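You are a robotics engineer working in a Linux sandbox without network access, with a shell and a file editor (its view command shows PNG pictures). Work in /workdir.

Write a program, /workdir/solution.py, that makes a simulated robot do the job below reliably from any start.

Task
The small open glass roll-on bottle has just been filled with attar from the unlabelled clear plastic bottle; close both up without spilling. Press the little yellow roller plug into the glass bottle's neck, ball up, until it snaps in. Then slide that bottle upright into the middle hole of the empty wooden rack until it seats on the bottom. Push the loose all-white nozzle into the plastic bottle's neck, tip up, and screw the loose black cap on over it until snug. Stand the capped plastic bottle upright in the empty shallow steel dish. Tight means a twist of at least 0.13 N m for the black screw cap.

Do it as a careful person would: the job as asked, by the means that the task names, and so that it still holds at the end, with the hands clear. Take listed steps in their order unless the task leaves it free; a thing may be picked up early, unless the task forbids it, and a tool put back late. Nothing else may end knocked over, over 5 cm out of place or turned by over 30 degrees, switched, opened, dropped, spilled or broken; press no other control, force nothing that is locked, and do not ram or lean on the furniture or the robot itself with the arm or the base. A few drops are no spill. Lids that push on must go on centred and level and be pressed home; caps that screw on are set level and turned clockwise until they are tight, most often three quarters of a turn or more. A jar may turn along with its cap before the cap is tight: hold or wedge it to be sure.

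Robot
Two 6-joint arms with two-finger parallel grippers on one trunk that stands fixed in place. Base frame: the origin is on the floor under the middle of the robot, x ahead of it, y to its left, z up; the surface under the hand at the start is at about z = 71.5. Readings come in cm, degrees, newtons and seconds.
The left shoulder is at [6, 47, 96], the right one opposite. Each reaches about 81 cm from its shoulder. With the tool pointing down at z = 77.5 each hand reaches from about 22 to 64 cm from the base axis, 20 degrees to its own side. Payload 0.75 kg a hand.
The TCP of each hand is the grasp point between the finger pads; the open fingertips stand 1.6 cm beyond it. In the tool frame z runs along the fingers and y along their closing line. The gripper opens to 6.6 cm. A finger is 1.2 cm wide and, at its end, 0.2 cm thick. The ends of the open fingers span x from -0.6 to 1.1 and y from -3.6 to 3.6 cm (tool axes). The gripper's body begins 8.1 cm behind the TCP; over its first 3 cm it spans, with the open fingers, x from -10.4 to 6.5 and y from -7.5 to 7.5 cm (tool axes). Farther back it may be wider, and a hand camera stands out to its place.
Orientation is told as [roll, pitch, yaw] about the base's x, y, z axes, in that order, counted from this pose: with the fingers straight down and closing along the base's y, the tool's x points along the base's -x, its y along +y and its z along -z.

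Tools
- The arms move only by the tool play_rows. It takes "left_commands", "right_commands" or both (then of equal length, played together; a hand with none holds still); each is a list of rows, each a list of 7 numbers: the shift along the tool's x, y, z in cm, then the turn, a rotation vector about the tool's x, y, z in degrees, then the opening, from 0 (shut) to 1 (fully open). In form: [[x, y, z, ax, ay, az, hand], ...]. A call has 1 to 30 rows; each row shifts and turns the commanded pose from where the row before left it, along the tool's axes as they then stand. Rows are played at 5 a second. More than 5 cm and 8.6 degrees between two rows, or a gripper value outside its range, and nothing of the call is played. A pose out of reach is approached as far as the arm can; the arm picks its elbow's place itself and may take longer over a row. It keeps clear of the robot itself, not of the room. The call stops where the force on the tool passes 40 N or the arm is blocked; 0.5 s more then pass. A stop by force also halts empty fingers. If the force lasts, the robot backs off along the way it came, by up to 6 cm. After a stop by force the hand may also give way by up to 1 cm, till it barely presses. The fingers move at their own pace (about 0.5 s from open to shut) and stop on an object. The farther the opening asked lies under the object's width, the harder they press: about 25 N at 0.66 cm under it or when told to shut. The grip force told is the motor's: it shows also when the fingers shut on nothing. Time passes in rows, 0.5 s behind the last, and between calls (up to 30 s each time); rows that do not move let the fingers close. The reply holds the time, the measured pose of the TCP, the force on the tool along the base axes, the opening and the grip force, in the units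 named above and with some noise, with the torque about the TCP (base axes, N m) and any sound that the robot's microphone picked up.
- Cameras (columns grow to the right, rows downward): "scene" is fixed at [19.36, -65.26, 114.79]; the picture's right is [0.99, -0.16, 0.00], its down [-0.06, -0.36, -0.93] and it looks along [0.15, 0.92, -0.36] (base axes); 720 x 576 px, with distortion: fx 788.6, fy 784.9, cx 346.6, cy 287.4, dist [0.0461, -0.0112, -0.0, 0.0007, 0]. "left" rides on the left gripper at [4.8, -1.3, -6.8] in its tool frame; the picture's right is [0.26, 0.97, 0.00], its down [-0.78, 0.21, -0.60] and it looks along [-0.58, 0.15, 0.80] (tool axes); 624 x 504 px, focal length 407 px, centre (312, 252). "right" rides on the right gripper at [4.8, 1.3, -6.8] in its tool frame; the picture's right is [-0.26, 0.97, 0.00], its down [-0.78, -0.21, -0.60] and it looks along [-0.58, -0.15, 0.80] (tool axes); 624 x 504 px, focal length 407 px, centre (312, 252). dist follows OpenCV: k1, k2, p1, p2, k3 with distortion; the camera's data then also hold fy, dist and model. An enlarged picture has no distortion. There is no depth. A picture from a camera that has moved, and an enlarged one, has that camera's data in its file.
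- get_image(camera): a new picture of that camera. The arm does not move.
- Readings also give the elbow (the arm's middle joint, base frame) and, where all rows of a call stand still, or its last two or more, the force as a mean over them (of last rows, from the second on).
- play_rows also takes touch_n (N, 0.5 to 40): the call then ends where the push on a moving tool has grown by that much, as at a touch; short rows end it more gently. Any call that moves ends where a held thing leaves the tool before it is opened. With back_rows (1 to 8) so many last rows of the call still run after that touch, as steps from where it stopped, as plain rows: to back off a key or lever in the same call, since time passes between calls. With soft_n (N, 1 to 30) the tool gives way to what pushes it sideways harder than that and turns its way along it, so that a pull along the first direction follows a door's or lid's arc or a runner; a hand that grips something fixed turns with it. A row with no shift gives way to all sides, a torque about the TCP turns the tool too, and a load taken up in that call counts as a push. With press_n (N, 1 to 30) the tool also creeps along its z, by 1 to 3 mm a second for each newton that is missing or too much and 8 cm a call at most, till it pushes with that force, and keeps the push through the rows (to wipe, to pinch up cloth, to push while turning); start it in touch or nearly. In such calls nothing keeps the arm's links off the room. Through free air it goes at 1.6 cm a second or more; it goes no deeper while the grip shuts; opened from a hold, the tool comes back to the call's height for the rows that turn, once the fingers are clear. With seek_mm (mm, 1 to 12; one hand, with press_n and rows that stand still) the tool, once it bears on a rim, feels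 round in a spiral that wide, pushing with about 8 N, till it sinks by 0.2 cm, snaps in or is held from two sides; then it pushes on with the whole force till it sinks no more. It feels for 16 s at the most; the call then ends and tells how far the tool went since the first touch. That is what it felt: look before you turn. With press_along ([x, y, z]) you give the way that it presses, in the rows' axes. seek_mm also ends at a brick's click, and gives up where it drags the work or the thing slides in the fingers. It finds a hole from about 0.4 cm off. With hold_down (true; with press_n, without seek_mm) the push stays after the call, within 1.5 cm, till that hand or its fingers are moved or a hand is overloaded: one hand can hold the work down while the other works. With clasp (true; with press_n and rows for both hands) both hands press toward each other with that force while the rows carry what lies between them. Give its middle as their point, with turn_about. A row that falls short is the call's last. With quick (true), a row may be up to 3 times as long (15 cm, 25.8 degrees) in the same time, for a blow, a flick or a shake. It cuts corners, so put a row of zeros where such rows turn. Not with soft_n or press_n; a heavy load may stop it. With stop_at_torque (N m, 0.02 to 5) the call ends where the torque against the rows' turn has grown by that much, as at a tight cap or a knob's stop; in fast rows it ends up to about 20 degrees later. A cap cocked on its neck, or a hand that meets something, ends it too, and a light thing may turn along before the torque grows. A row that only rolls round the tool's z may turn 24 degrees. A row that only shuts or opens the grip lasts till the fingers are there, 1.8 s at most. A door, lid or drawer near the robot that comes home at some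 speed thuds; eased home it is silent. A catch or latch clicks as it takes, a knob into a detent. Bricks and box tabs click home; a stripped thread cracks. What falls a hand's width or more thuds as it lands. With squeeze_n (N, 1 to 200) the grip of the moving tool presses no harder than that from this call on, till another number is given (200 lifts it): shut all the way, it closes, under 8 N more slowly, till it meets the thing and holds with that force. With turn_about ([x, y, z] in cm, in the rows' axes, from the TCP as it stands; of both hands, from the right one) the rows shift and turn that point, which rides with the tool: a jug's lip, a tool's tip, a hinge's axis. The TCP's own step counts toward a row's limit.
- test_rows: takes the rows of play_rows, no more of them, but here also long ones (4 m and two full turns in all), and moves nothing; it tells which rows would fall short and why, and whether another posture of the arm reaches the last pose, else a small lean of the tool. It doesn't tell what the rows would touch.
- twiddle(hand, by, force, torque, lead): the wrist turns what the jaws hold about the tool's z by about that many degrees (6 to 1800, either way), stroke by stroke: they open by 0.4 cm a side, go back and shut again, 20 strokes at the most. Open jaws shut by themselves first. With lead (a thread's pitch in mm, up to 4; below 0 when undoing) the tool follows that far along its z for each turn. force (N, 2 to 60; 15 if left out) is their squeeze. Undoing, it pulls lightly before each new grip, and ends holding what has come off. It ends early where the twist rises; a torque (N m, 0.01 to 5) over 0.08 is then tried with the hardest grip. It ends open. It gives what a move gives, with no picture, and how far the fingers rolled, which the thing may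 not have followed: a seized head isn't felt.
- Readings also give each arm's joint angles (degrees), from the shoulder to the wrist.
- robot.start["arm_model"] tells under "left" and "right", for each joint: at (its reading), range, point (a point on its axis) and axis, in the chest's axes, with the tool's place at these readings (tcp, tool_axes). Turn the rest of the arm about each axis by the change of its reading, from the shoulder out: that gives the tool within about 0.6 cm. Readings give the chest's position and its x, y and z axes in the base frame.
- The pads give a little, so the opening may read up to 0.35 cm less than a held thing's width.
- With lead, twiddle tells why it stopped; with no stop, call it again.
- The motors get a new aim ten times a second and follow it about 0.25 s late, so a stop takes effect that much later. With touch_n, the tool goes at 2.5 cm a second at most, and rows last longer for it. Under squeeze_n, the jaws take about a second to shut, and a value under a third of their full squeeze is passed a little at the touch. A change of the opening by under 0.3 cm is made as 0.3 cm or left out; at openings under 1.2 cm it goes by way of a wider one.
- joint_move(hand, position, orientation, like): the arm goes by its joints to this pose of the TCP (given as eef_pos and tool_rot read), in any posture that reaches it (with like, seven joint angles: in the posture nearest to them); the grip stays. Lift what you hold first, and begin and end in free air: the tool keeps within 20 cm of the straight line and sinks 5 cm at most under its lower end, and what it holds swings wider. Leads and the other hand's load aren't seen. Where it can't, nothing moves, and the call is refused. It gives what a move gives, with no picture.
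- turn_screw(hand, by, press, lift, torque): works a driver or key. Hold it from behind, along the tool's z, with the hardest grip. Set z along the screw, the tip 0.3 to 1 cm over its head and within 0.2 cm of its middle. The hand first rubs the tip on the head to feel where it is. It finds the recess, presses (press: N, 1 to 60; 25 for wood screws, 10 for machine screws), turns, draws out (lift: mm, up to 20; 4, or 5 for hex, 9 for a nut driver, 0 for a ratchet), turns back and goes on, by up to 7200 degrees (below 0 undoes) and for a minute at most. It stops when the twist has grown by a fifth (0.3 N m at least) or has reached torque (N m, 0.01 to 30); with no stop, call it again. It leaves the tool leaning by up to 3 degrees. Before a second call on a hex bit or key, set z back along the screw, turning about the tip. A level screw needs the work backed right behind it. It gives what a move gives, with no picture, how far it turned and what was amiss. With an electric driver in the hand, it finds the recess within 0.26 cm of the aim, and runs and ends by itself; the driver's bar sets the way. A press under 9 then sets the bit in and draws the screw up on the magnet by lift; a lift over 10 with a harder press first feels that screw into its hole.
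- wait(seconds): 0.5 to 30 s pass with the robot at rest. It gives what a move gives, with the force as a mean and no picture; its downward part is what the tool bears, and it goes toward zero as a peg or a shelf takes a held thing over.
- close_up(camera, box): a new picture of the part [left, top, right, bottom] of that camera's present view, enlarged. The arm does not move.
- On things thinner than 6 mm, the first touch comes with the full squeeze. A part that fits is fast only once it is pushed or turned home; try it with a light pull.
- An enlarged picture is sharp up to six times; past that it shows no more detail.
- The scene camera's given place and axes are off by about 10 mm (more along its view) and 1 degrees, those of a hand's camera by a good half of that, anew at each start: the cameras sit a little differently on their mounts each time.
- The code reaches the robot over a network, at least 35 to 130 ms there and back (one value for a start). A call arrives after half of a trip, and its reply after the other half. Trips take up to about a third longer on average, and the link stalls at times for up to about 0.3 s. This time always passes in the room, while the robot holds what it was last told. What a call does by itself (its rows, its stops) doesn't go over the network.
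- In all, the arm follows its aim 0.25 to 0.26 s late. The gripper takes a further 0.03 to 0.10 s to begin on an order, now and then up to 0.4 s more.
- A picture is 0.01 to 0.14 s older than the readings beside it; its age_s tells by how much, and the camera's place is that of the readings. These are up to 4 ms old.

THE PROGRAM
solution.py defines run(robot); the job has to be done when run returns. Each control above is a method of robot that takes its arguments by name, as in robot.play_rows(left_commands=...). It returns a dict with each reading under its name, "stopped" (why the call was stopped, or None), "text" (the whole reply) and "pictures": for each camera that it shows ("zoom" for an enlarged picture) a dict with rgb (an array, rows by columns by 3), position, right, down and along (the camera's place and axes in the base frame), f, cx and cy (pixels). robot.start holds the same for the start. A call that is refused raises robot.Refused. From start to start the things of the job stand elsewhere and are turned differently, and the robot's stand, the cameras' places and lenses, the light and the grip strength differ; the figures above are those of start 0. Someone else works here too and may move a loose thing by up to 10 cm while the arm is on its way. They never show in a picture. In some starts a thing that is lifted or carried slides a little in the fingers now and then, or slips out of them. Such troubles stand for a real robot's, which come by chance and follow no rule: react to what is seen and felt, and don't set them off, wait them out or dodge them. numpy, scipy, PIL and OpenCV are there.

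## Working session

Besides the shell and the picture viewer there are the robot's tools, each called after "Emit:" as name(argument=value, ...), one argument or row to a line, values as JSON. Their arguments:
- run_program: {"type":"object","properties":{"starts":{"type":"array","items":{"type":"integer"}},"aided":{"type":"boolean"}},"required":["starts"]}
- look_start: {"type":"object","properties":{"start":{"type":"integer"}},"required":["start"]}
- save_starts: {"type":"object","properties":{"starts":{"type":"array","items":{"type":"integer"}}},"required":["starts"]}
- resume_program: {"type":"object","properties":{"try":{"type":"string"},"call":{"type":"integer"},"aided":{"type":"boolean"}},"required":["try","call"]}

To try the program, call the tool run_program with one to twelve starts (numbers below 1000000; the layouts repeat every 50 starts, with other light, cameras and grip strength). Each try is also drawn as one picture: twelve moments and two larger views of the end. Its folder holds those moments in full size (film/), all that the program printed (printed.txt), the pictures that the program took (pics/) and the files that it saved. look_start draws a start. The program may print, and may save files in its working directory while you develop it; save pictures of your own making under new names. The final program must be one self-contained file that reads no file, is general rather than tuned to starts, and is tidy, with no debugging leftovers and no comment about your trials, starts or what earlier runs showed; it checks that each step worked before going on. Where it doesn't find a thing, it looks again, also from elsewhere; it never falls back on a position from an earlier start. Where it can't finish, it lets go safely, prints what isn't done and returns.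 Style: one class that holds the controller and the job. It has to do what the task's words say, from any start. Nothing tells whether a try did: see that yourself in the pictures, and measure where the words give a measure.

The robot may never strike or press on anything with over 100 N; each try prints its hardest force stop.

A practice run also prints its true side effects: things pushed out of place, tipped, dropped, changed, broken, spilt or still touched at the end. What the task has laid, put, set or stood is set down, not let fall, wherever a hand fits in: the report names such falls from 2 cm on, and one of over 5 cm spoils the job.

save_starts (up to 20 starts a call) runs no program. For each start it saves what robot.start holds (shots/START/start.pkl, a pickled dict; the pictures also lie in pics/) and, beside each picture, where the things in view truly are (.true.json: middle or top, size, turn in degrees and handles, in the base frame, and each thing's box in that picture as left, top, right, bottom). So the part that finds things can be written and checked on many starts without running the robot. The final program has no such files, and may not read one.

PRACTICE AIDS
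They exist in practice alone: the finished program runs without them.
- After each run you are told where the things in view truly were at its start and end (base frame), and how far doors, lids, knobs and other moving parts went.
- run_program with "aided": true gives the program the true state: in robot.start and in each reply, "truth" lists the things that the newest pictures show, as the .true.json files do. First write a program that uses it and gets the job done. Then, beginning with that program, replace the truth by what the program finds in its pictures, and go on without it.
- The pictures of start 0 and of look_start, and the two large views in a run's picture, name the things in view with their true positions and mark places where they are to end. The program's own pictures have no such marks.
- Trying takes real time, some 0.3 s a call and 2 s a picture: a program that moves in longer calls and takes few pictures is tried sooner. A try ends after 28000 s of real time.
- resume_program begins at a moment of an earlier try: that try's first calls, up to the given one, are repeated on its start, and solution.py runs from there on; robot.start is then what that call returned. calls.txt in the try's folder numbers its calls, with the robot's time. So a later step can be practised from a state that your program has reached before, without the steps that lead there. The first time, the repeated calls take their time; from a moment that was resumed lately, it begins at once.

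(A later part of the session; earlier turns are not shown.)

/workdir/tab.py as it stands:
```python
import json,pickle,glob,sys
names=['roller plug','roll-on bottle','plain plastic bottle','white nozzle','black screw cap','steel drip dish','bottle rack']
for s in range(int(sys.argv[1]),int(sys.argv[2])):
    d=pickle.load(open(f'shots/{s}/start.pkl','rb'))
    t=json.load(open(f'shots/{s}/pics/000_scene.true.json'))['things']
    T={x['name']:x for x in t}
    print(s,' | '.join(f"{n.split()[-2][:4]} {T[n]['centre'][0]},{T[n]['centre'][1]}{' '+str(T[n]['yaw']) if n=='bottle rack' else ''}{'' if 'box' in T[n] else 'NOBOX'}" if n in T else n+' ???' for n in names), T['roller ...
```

```bash
cd /workdir && ls && ls dev runs && cat dev/lib.py
```

```text
dev
m1.png
m2.png
mont.py
pics
runs
shots
solution.py
start0
tab.py
dev:
__pycache__
a1.py
a2.py
a3.py
a4.py
a5.py
cal.py
cal_0.pkl
cal_2.pkl
lib.py
mot.py
truepose.py

runs:
004_start0
005_start0
005_start2
006_start0
007_start0
008_start0
009_start0
010_start0
import numpy as np, pickle, json
from scipy.spatial.transform import Rotation as Rot
np.set_printoptions(precision=2,suppress=True,linewidth=200)
R0=np.diag([-1.,1.,-1.])
J6=[0,1,3,4,5,6]
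def rot(rpy): return Rot.from_euler('xyz',rpy,degrees=True).as_matrix()@R0
def rpy(R): return Rot.from_matrix(R@R0.T).as_euler('xyz',degrees=True)
def rv(v): return Rot.from_rotvec(v).as_matrix()
def logR(R): return Rot.from_matrix(R).as_rotvec()
def unit(v): v=np.asarray(v,float); return v/np.linalg.norm(v)
def ortho(M):
    u,_,vt=np.linalg.svd(M); return u@vt
class Chain:
    def __init__(s,start,h):
        m=start['arm_model'][h]; c=np.array(start['chest position'])
        c=np.array([0,0,96.0])
        s.at=np.radians(np.array(m['at'])[J6]); s.pt=np.array(m['point'])[J6]+c
        s.ax=np.array([unit(a) for a in np.array(m['axis'])[J6]])
        s.tcp=np.array(m['tcp'])+c; s.R=ortho(np.array(m['tool_axes']).T)
        s.lim=np.radians(np.array(m['range'])[J6])
    def fk(s,q,full=False):
        R=np.eye(3);t=np.zeros(3);P=[];A=[]
        for i in range(6):
            P.append(R@s.pt[i]+t);A.append(R@s.ax[i])
            Ri=rv(s.ax[i]*(q[i]-s.at[i]))
            t=t+R@(s.pt[i]-Ri@s.pt[i]);R=R@Ri
        p=R@s.tcp+t
        if not full: return p,R@s.R
        P=np.array(P);A=np.array(A)
        return p,R@s.R,np.vstack([np.cross(A,p-P).T,A.T]),P,A
    def ik(s,p,R,q):
        q=np.array(q,float)
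        for _ in range(60):
            pp,RR,J,_,_=s.fk(q,True)
            e=np.r_[p-pp,logR(R@RR.T)*20];J=J*np.r_[1,1,1,20,20,20][:,None]
            if np.abs(e).max()<1e-4: break
            d=np.linalg.solve(J.T@J+1e-2*np.eye(6),J.T@e)
            q+=d*min(1,0.3/np.abs(d).max())
        return q,np.linalg.norm(e)
def joints(r,h): return np.radians(np.array(r[h+'_joint angles'])[J6])
def pose(r,h): return np.array(r[h+'_eef_pos']),rot(r[h+'_tool_rot'])
def camR(p): return ortho(np.array([p['right'],p['down'],p['along']]).T)
def rows_to(p0,Ra,p,R,g,step=3,rstep=8,n=None):
    r=logR(Ra.T@R)
    if n is None: n=max(1,int(np.ceil(max(np.linalg.norm(p-p0)/step,np.degrees(np.linalg.norm(r))/rstep))))
    rows=[];Rc=Ra
    for i in range(n):
        rows.append([float(x) for x in list(Rc.T@((p-p0)/n))+list(np.degrees(r/n))+[g]]);Rc=Rc@rv(r/n)
    return rows
class Dev:
    def __init__(s,robot):
        s.robot=robot;st=robot.start;s.log=[];s.r=st
        s.ch={h:Chain(st,h) for h in('left','right')} if 'arm_model' in st else None
        s.cmd={h:[np.array(st[h+'_eef_pos']),R0.copy()] for h in('left','right')}
        s.g={'left':1.,'right':1.}
        s.T={t['name']:t for t in st.get('truth',[])}
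    def rec(s,kind,r,**kw):
        if 'time' in r: s.r=r
        s.log.append(dict(kind=kind,r=r,cmd={h:[a.copy() for a in v] for h,v in s.cmd.items()},last={k:v for k,v in s.r.items() if k!='pictures'},**kw))
        return r
    def go(s,h,p,R,g=None,step=3,rstep=8,n=None,hold=0,v=True,**kw):
        p=np.array(p,float)
        if g is not None: s.g[h]=g
        rows=rows_to(*s.cmd[h],p,R,s.g[h],step,rstep,n)+[[0,0,0,0,0,0,s.g[h]]]*hold
        for i in range(0,len(rows),30):
            r=s.robot.play_rows(**{h+'_commands':rows[i:i+30]},**kw)
        s.cmd[h]=[p,R]
        s.rec('go',r,h=h)
        if v: print('go',h,p,rpy(R).round(1),'->',r[h+'_eef_pos'],r[h+'_tool_rot'],r[h+'_wrist_force'],r[h+'_grip_width'],r['time'],r['stopped'])
        return r
    def jm(s,h,p,R,**kw):
        r=s.robot.joint_move(hand=h,position=[float(x) for x in p],orientation=[float(x) for x in rpy(R)],**kw)
        s.cmd[h]=[np.array(p,float),R]; s.rec('jm',r,h=h)
        print('jm',h,np.array(p),rpy(R).round(1),'->',r[h+'_eef_pos'],r[h+'_tool_rot'],r[h+'_wrist_force'],r['time'],r['stopped'])
        return r
    def wait(s,t=0.5): return s.rec('wait',s.robot.wait(seconds=t))
    def pic(s,c): return s.rec('pic',s.robot.get_image(camera=c),h=c)['pictures'][c]
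    def zoom(s,c,box): return s.rec('zoom',s.robot.close_up(camera=c,box=[int(b) for b in box]),h=c)['pictures']['zoom']
    def save(s): pickle.dump(dict(start=s.robot.start,log=s.log),open('log.pkl','wb'))
def tilt(yaw,lean=0,az=None):
    """tool yawed by yaw, fingers leaning by lean towards azimuth az (default: yaw)."""
    az=yaw if az is None else az
    a=np.radians(az)
    return rv(np.array([np.sin(a),-np.cos(a),0])*np.radians(lean))@rot([0,0,yaw])
def project(pic,P,pos=None,R=None):
    R=camR(pic) if R is None else R; pos=np.array(pic['position']) if pos is None else pos
    c=(np.asarray(P,float)-pos)@R
    return np.stack([pic['cx']+pic['f']*c[...,0]/c[...,2],pic['cy']+pic['f']*c[...,1]/c[...,2]],-1)
```

```bash
cd /workdir && cat dev/mot.py dev/cal.py
```

```text
import sys; sys.path.insert(0,'/workdir/dev')
from cal import *
import itertools
DM={(0,'left'):[-0.005,-0.076,-0.105],(0,'right'):[0.047,0.091,0.091],(2,'left'):[0.006,0.041,-0.058],(2,'right'):[-0.079,-0.048,0.09]}
TIP=np.array([.31,0,1.68])
SUB=[list(c) for n in range(1,7) for c in itertools.combinations(range(6),n)]
class Arm:
    band=np.radians([.1,1.1,.3,.2,.2,.22]);noise=np.radians([.06,.13,.2,.1,.12,.12])
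    def __init__(s,d,h,start):
        s.d=d;s.h=h;s.C=Cal(d.robot.start if 'arm_model' in d.robot.start else d.st0,h,pickle.load(open(f'/workdir/dev/cal_{start}.pkl','rb'))[h]);s.ch=s.C.ch;s.off=-np.array(DM[start,h])
        s.q=s.C.qread(d.r);s.qc=s.ch.ik(*d.cmd[h],s.q)[0];s.mid=np.radians([0,-1.3,-.35,0,0,0]);s.g=1.;s.n=0
    def tool(s,q=None):
        p,R=s.C.tool(s.q if q is None else q);return p+R@s.off,R
    def at(s,pt=TIP): p,R=s.tool();return p+R@pt
    def play(s,Q,**kw):
        rows=[];cur=s.ch.fk(s.qc)
        for q in Q:
            nx=s.ch.fk(q);rows+=rows_to(*cur,*nx,s.g,step=4,rstep=8);cur=nx
        for i in range(0,len(rows),30):
            r=s.d.robot.play_rows(**{s.h+'_commands':rows[i:i+30]},**kw);s.d.rec('q',r,h=s.h);s.n+=1
            if r['stopped']: break
        s.qc=Q[-1].copy();s.q=s.C.qread(r);return r
    def step(s,dq,active=None,n=1,hold=0,**kw):
        active=np.abs(dq)>1e-6 if active is None else active
        sg=np.sign(dq);rest=np.clip(s.qc-s.q-s.mid,-.6*s.band,.6*s.band)
        lag=s.mid+np.where(active,sg*s.band,rest);q0=s.q.copy()
        r=s.play([q0+dq*(i+1)/n+lag for i in range(n)]+[q0+dq+lag]*hold,**kw)
        if not r['stopped']: s.mid+=np.where(active,.6*(s.qc-s.q-lag),0)
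        return r
    def move(s,p,R,pt=TIP,speed=2.,**kw):
        p0,R1=s.tool();a=p0+R1@pt;w=logR(R@R1.T);p=np.array(p,float)
        n=max(1,int(np.ceil(max(np.linalg.norm(p-a)/speed,np.degrees(np.linalg.norm(w))/6))));Q=[s.q]
        for i in range(1,n+1):
            Ri=rv(w*i/n)@R1;q,e=s.C.solve(a+(p-a)*i/n-Ri@(pt+s.off),Ri,Q[-1]);Q.append(q)
        Q=np.array(Q);lag=s.mid+s.band*np.clip(np.diff(Q,axis=0)/1e-3,-1,1)
        r=s.play(list(Q[1:]+lag)+[Q[-1]+lag[-1]]*(n>2),**kw)
        if not r['stopped']: s.mid+=.6*(s.qc-s.q-lag[-1])
        return r
    def servo(s,p,R,pt=TIP,tol=.03,tolz=.08,tolr=1.2,tries=12,out=None):
        p=np.array(p,float)
        for k in range(tries+1):
            p0,R1=s.tool();a=p0+R1@pt;e=np.r_[p-a,logR(R@R1.T)]
            if out: print('    e',e[:3],np.degrees(e[3:]),file=out)
            if k==tries or (np.hypot(*e[:2])<tol and abs(e[2])<tolz and np.degrees(np.linalg.norm(e[3:]))<tolr): break
            _,_,J,_,_=s.ch.fk(s.q,True);J=J.copy();J[:3]+=np.cross(J[3:].T,R1@pt).T
            W=1/np.r_[tol,tol,tolz,[np.radians(tolr)*.8]*3];A=J*W[:,None];b=e*W;best=None
            for S in SUB:
                x=np.linalg.lstsq(A[:,S],b,rcond=None)[0];c=((A[:,S]@x-b)**2).sum()+.25*((A[:,S]*s.noise[S])**2).sum()
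                if best is None or c<best[0]: best=(c,S,x)
            dq=np.zeros(6);dq[best[1]]=best[2];q0=s.q.copy();s.step(dq)
            if out: print('      want',np.degrees(dq),'got',np.degrees(s.q-q0),'mid',np.degrees(s.mid),file=out)
        return k,e
    def grip(s,w,**kw):
        s.g=w/6.6;return s.play([s.qc],**kw)
import sys; sys.path.insert(0,'/workdir/dev')
from lib import *
from scipy.optimize import least_squares
class Cal:
    def __init__(s,st,h,x=None):
        s.ch=Chain(st,h);s.h=h;s.x=np.zeros(24) if x is None else x
        pic=st['pictures'][h];s.mR=s.ch.R.T@camR(pic);s.mp=s.ch.R.T@(pic['position']-s.ch.tcp)
    def tau(s,q):
        p,Rt,J,P,Ax=s.ch.fk(q,True)
        ms=[(1,(P[1]+P[2])/2,.8),(3,(P[2]+P[4])/2,.8),(4,P[4]+Rt[:,2]*7,.8),(5,p+Rt@[-6,0,-10],.2)]
        return np.array([sum(m*9.81*np.cross(c-P[i],[0,0,-1])@Ax[i]/100 for j,c,m in ms if j>=i) for i in range(6)])
    def tool(s,q,x=None,tau=None):
        x=s.x if x is None else x
        p,R=s.ch.fk(q+x[:6]+x[6:12]*(s.tau(q) if tau is None else tau));B=rv(x[15:18]);c=s.ch.pt[1]
        return B@(p-c)+c+x[12:15],B@R
    def cam(s,q,x=None,tau=None):
        x=s.x if x is None else x
        p,R=s.tool(q,x,tau);return p+R@(s.mp+x[18:21]),R@rv(x[21:24])@s.mR
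    def qpic(s,pic,q):
        R=camR(pic)@s.mR.T;return s.ch.ik(pic['position']-R@s.mp,R,q)[0]
    def qread(s,r): return s.ch.ik(*pose(r,s.h),joints(r,s.h))[0]
    def solve(s,p,R,q):
        pp,RR=np.array(p,float),R
        for i in range(6):
            q,e=s.ch.ik(pp,RR,q);a,b=s.tool(q);pp=pp+p-a;RR=R@b.T@RR
        return q,e
if __name__=='__main__':
  for run in sys.argv[1:]:
    st=pickle.load(open(run+'/log.pkl','rb'))['start'];A=pickle.load(open(run+'/poses.pkl','rb'));X={}
    for h in('left','right'):
        C=Cal(st,h);D=[(C.qpic(pic,joints(r,h)),pos,R) for hh,r,cmd,pic,(pos,R),res in A if hh==h][:22]
        D=[d+(C.tau(d[0]),) for d in D]
        sig=np.r_[np.radians([2]*6),np.radians([.01,.1,.1,.5,.5,1]),[.5]*3,np.radians([.5]*3),[.5]*3,np.radians([.5]*3)]
        def f(x):
            o=[]
            for q,pos,R,t in D:
                a,b=C.cam(q,x,t);o.append(np.r_[(a-pos)/.03,logR(b@R.T)/.001])
            return np.r_[np.concatenate(o),x/sig]
        r=least_squares(f,np.zeros(24));x=X[h]=r.x;e=r.fun[:-24].reshape(-1,6)
        print(run,h,e.std(0),'\n  off',np.degrees(x[:6]),'sag',np.degrees(x[6:12]),'base',x[12:15],np.degrees(x[15:18]),'mount',x[18:21],np.degrees(x[21:]))
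    pickle.dump(X,open('/workdir/dev/cal_%s.pkl'%run.split('start')[-1],'wb'))
```

```bash
cd /workdir && cat dev/truepose.py && cat solution.py && python3 tab.py | head -60
```

```text
import sys; sys.path.insert(0,'/workdir/dev')
from lib import *
import cv2
from scipy.optimize import least_squares
from scipy.ndimage import map_coordinates as mc
def seg(a,b,n,trim=0.12):
    t=np.linspace(trim,1-trim,n)[:,None];a=np.array(a,float);b=np.array(b,float)
    return a+(b-a)*t,np.tile(unit(b-a),(n,1))
def rect(cx,cy,hx,hy,z,nx,ny,flip=False):
    c=[(cx+hx,cy-hy,z),(cx+hx,cy+hy,z),(cx-hx,cy+hy,z),(cx-hx,cy-hy,z)]
    S=[seg(c[i],c[(i+1)%4],(ny,nx)[i%2],0.04 if (ny,nx)[i%2]>10 else 0.15) for i in range(4)]
    P=np.vstack([s[0] for s in S]);T=np.vstack([s[1] for s in S])
    return P,(-T if flip else T)
def circ(c,r,z,n):
    a=np.arange(n)*2*np.pi/n
    return np.c_[c[0]+r*np.cos(a),c[1]+r*np.sin(a),np.full(n,z)],np.c_[-np.sin(a),np.cos(a),0*a]
def model(T,g):
    c=T['bottle rack']['centre']
    L=[rect(c[0],c[1],2.6-g[0],9.6-g[0],g[4],8,30)]+[rect(c[0],c[1]+g[1]*k,1.1+g[2],1.1+g[2],g[4],4,4,True) for k in range(-2,3)]
    L.append(circ(T['white nozzle']['centre'],g[3],g[5],16))
    L.append(circ(T['roller plug']['centre'],0.6,72.35,12))
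    P=np.vstack([l[0] for l in L]);Tn=np.vstack([l[1] for l in L]);kind=np.zeros(len(P),int)
    p,t=circ(T['black screw cap']['centre'],g[6],74.1,16);P=np.vstack([P,p]);Tn=np.vstack([Tn,t]);kind=np.r_[kind,[2]*16]
    for x in g[7:]:
        p,t=seg((c[0]+x,c[1]-60,71.5),(c[0]+x,c[1]+35,71.5),60,0);P=np.vstack([P,p]);Tn=np.vstack([Tn,t]);kind=np.r_[kind,[1]*60]
    return P,Tn,kind
def proj(P,pos,R):
    c=(P-pos)@R; z=np.maximum(c[:,2],1e-3)
    return np.c_[311.5+407.1*c[:,0]/z,251.5+407.1*c[:,1]/z]
def normals(P,Tn,pos,R):
    u=proj(P,pos,R);t=proj(P+0.01*Tn,pos,R)-u;t/=np.linalg.norm(t,axis=1)[:,None]+1e-12
    return u,np.c_[t[:,1],-t[:,0]]
def samp(im,u): return mc(im,[u[...,1],u[...,0]],order=1,mode='nearest')
def search(G,mask,P,Tn,kind,pos,R,w):
    u,n=normals(P,Tn,pos,R);s=np.arange(-w,w+.01,.25);U=u[:,None]+n[:,None]*s[None,:,None]
    a=samp(G,U+.75*n[:,None]);b=samp(G,U-.75*n[:,None]);e=a-b
    e[kind==2]*=-1
    l=np.minimum(samp(G,U+2.5*n[:,None]),samp(G,U-2.5*n[:,None]))-samp(G,U)
    e[kind==1]=l[kind==1]
    from scipy.ndimage import gaussian_filter1d as gf
    e=gf(e,2,axis=1,mode='nearest')
    i=e.argmax(1);k=np.arange(len(u));j=np.clip(i,1,len(s)-2)
    dd=np.clip(.5*(e[k,j-1]-e[k,j+1])/(e[k,j-1]-2*e[k,j]+e[k,j+1]-1e-9),-1,1)
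    q=U[k,j]+n*(dd*.25)[:,None]
    ok=(e[k,i]>10)&(i>0)&(i<len(s)-1)&(samp(mask,q)<.01)&(u>3).all(1)&(u<[620,500]).all(1)
    return q,n,ok
def fit(pic,mask,T,g,init=None):
    G=cv2.GaussianBlur(pic['rgb'][...,1].astype(np.float32),(0,0),.7)
    pos=np.array(pic['position']);R=camR(pic);P,Tn,kind=model(T,g)
    if init is None:
        Gb=cv2.GaussianBlur(G,(0,0),2.);gx=cv2.Sobel(Gb,cv2.CV_32F,1,0)*(1-mask);gy=cv2.Sobel(Gb,cv2.CV_32F,0,1)*(1-mask)
        best=(-1,);m=kind==0
        for roll in range(-8,9,2):
          for dz in(-1,0,1):
            Rr=R@rv([0,0,np.radians(roll)]);pp=pos+[0,0,dz];u,n=normals(P[m],Tn[m],pp,Rr)
            d=np.stack(np.meshgrid(np.arange(-60,61,2),np.arange(-60,61,2)),-1).reshape(-1,1,2)
            U=np.clip(np.rint(u[None]+d).astype(int),0,[623,503])
            sc=np.clip(gx[U[...,1],U[...,0]]*n[:,0]+gy[U[...,1],U[...,0]]*n[:,1],-60,60).sum(1)
            i=sc.argmax()
            if sc[i]>best[0]: best=(sc[i],Rr,pp,u+d[i],P[m])
        _,R,pos,q,Pm=best
        ok=(q>0).all(1)&(q<[623,503]).all(1)
        x=least_squares(lambda x:(proj(Pm[ok],pos,R@rv(x))-q[ok]).ravel(),np.zeros(3)).x;R=R@rv(x)
    else: pos,R=init
    p0=np.array(pic['position'])
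    for w in(7,5,4,3,2.5,2.5):
        q,n,ok=search(G,mask,P,Tn,kind,pos,R,w)
        f=lambda x:np.r_[((proj(P[ok],pos+x[:3],R@rv(x[3:]))-q[ok])*n[ok]).sum(1),(pos+x[:3]-p0)*.3]
        r=least_squares(f,np.zeros(6),loss='soft_l1',f_scale=.4);pos=pos+r.x[:3];R=R@rv(r.x[3:])
    return pos,R,(q,n,ok),np.median(abs(r.fun))
def fingermask(pics):
    m=(np.max([p['rgb'].max(2) for p in pics],0)<110).astype(np.uint8)
    m=cv2.morphologyEx(m,cv2.MORPH_OPEN,np.ones((5,5)))
    return cv2.dilate(m,np.ones((11,11))).astype(np.float32)
def load(run):
    D=pickle.load(open(run+'/log.pkl','rb'));st=D['start'];T={t['name']:t for t in st['truth']}
    E=[e for e in D['log'] if e['kind']=='pic' and e['h']!='scene' and e['last'][e['h']+'_grip_width']>6.4]
    M={h:fingermask([e['r']['pictures'][h] for e in E if e['h']==h]) for h in {e['h'] for e in E}}
    return D,T,E,M

if __name__=='__main__':
    from scipy.sparse import lil_matrix
    D,T,E,M=load(sys.argv[1]);g=np.array([0.03,3.6,0.0,1.0,74.6,72.7,1.28,-14.05,1.8,17.6])
    poses=[fit(e['r']['pictures'][e['h']],M[e['h']],T,g[:7])[:2] for e in E]
    for it in range(2):
        F=[fit(e['r']['pictures'][e['h']],M[e['h']],T,g,p) for e,p in zip(E,poses)]
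        free=[0,1,2,3,5,6,7,8,9]
        def f(x):
            gg=g.copy();gg[free]+=x[:9];P=model(T,gg)[0];o=[]
            for i,(pos,R,(q,n,ok),_) in enumerate(F):
                y=x[9+6*i:15+6*i];o.append(((proj(P[ok],pos+y[:3],R@rv(y[3:]))-q[ok])*n[ok]).sum(1))
            return np.concatenate(o)
        N=np.cumsum([0]+[a[2][2].sum() for a in F]);S=lil_matrix((N[-1],9+6*len(F)));S[:,:9]=1
        for i in range(len(F)):S[N[i]:N[i+1],9+6*i:15+6*i]=1
        r=least_squares(f,np.zeros(9+6*len(F)),jac_sparsity=S,loss='soft_l1',f_scale=.3,x_scale='jac',max_nfev=25)
        g[free]+=r.x[:9];poses=[(a[0]+r.x[9+6*i:12+6*i],a[1]@rv(r.x[12+6*i:15+6*i])) for i,a in enumerate(F)]
        print(g.round(3).tolist(),np.median(abs(r.fun)),np.std(r.fun))
    pickle.dump([(e['h'],e['last'],e['cmd'],{k:v for k,v in e['r']['pictures'][e['h']].items() if k!='rgb'},p,np.median(abs(r.fun[N[i]:N[i+1]]))) for i,(e,p) in enumerate(zip(E,poses))],open(sys.argv[1]+'/poses.pkl','wb'))
import sys; sys.path.insert(0,'/workdir/dev')
from mot import *
def run(robot):
    d=Dev(robot);out=open('o.txt','w');h='right'
    d.jm('left',[30,38,100],R0);d.jm(h,[33,-8,88],R0);a=Arm(d,h,0)
    def show(tag):
        r=d.r;print(tag,'cmd',np.degrees(a.qc-qc0),'q',np.degrees(a.q-q0),'p',np.array(r[h+'_eef_pos'])-p0,'F',r[h+'_wrist_force'],r[h+'_moment'],file=out)
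    qc0=a.qc.copy()
    b=np.radians([.2,1.15,-.5,.3,.4,.3]);a.play([qc0+b*k*(-1)**i for i,k in enumerate(np.linspace(2,0,20))]);d.wait(2);a.q=a.C.qread(d.r)
    q0=a.q.copy();p0=np.array(d.r[h+'_eef_pos'])
    for i in range(3): a.play([a.qc]);show('zero')
    for j,steps in((4,[.1]*8+[-.1]*10),(3,[.1]*6+[-.1]*6),(1,[.3]*3+[.1]*8)):
        for s in steps:
            q=a.qc.copy();q[j]+=np.radians(s);a.play([q]);show(j)
    for s,n in((.04,1),(.004,4)):
        for i in range(n):
            r=robot.play_rows(right_commands=[[0,s,0,0,0,0,1]]*30);print(s,np.array(r[h+'_eef_pos'])-p0,file=out)
    d.save()Traceback (most recent call last):
  File "/workdir/tab.py", line 3, in <module>
    for s in range(int(sys.argv[1]),int(sys.argv[2])):
                       ~~~~~~~~^^^
IndexError: list index out of range
```

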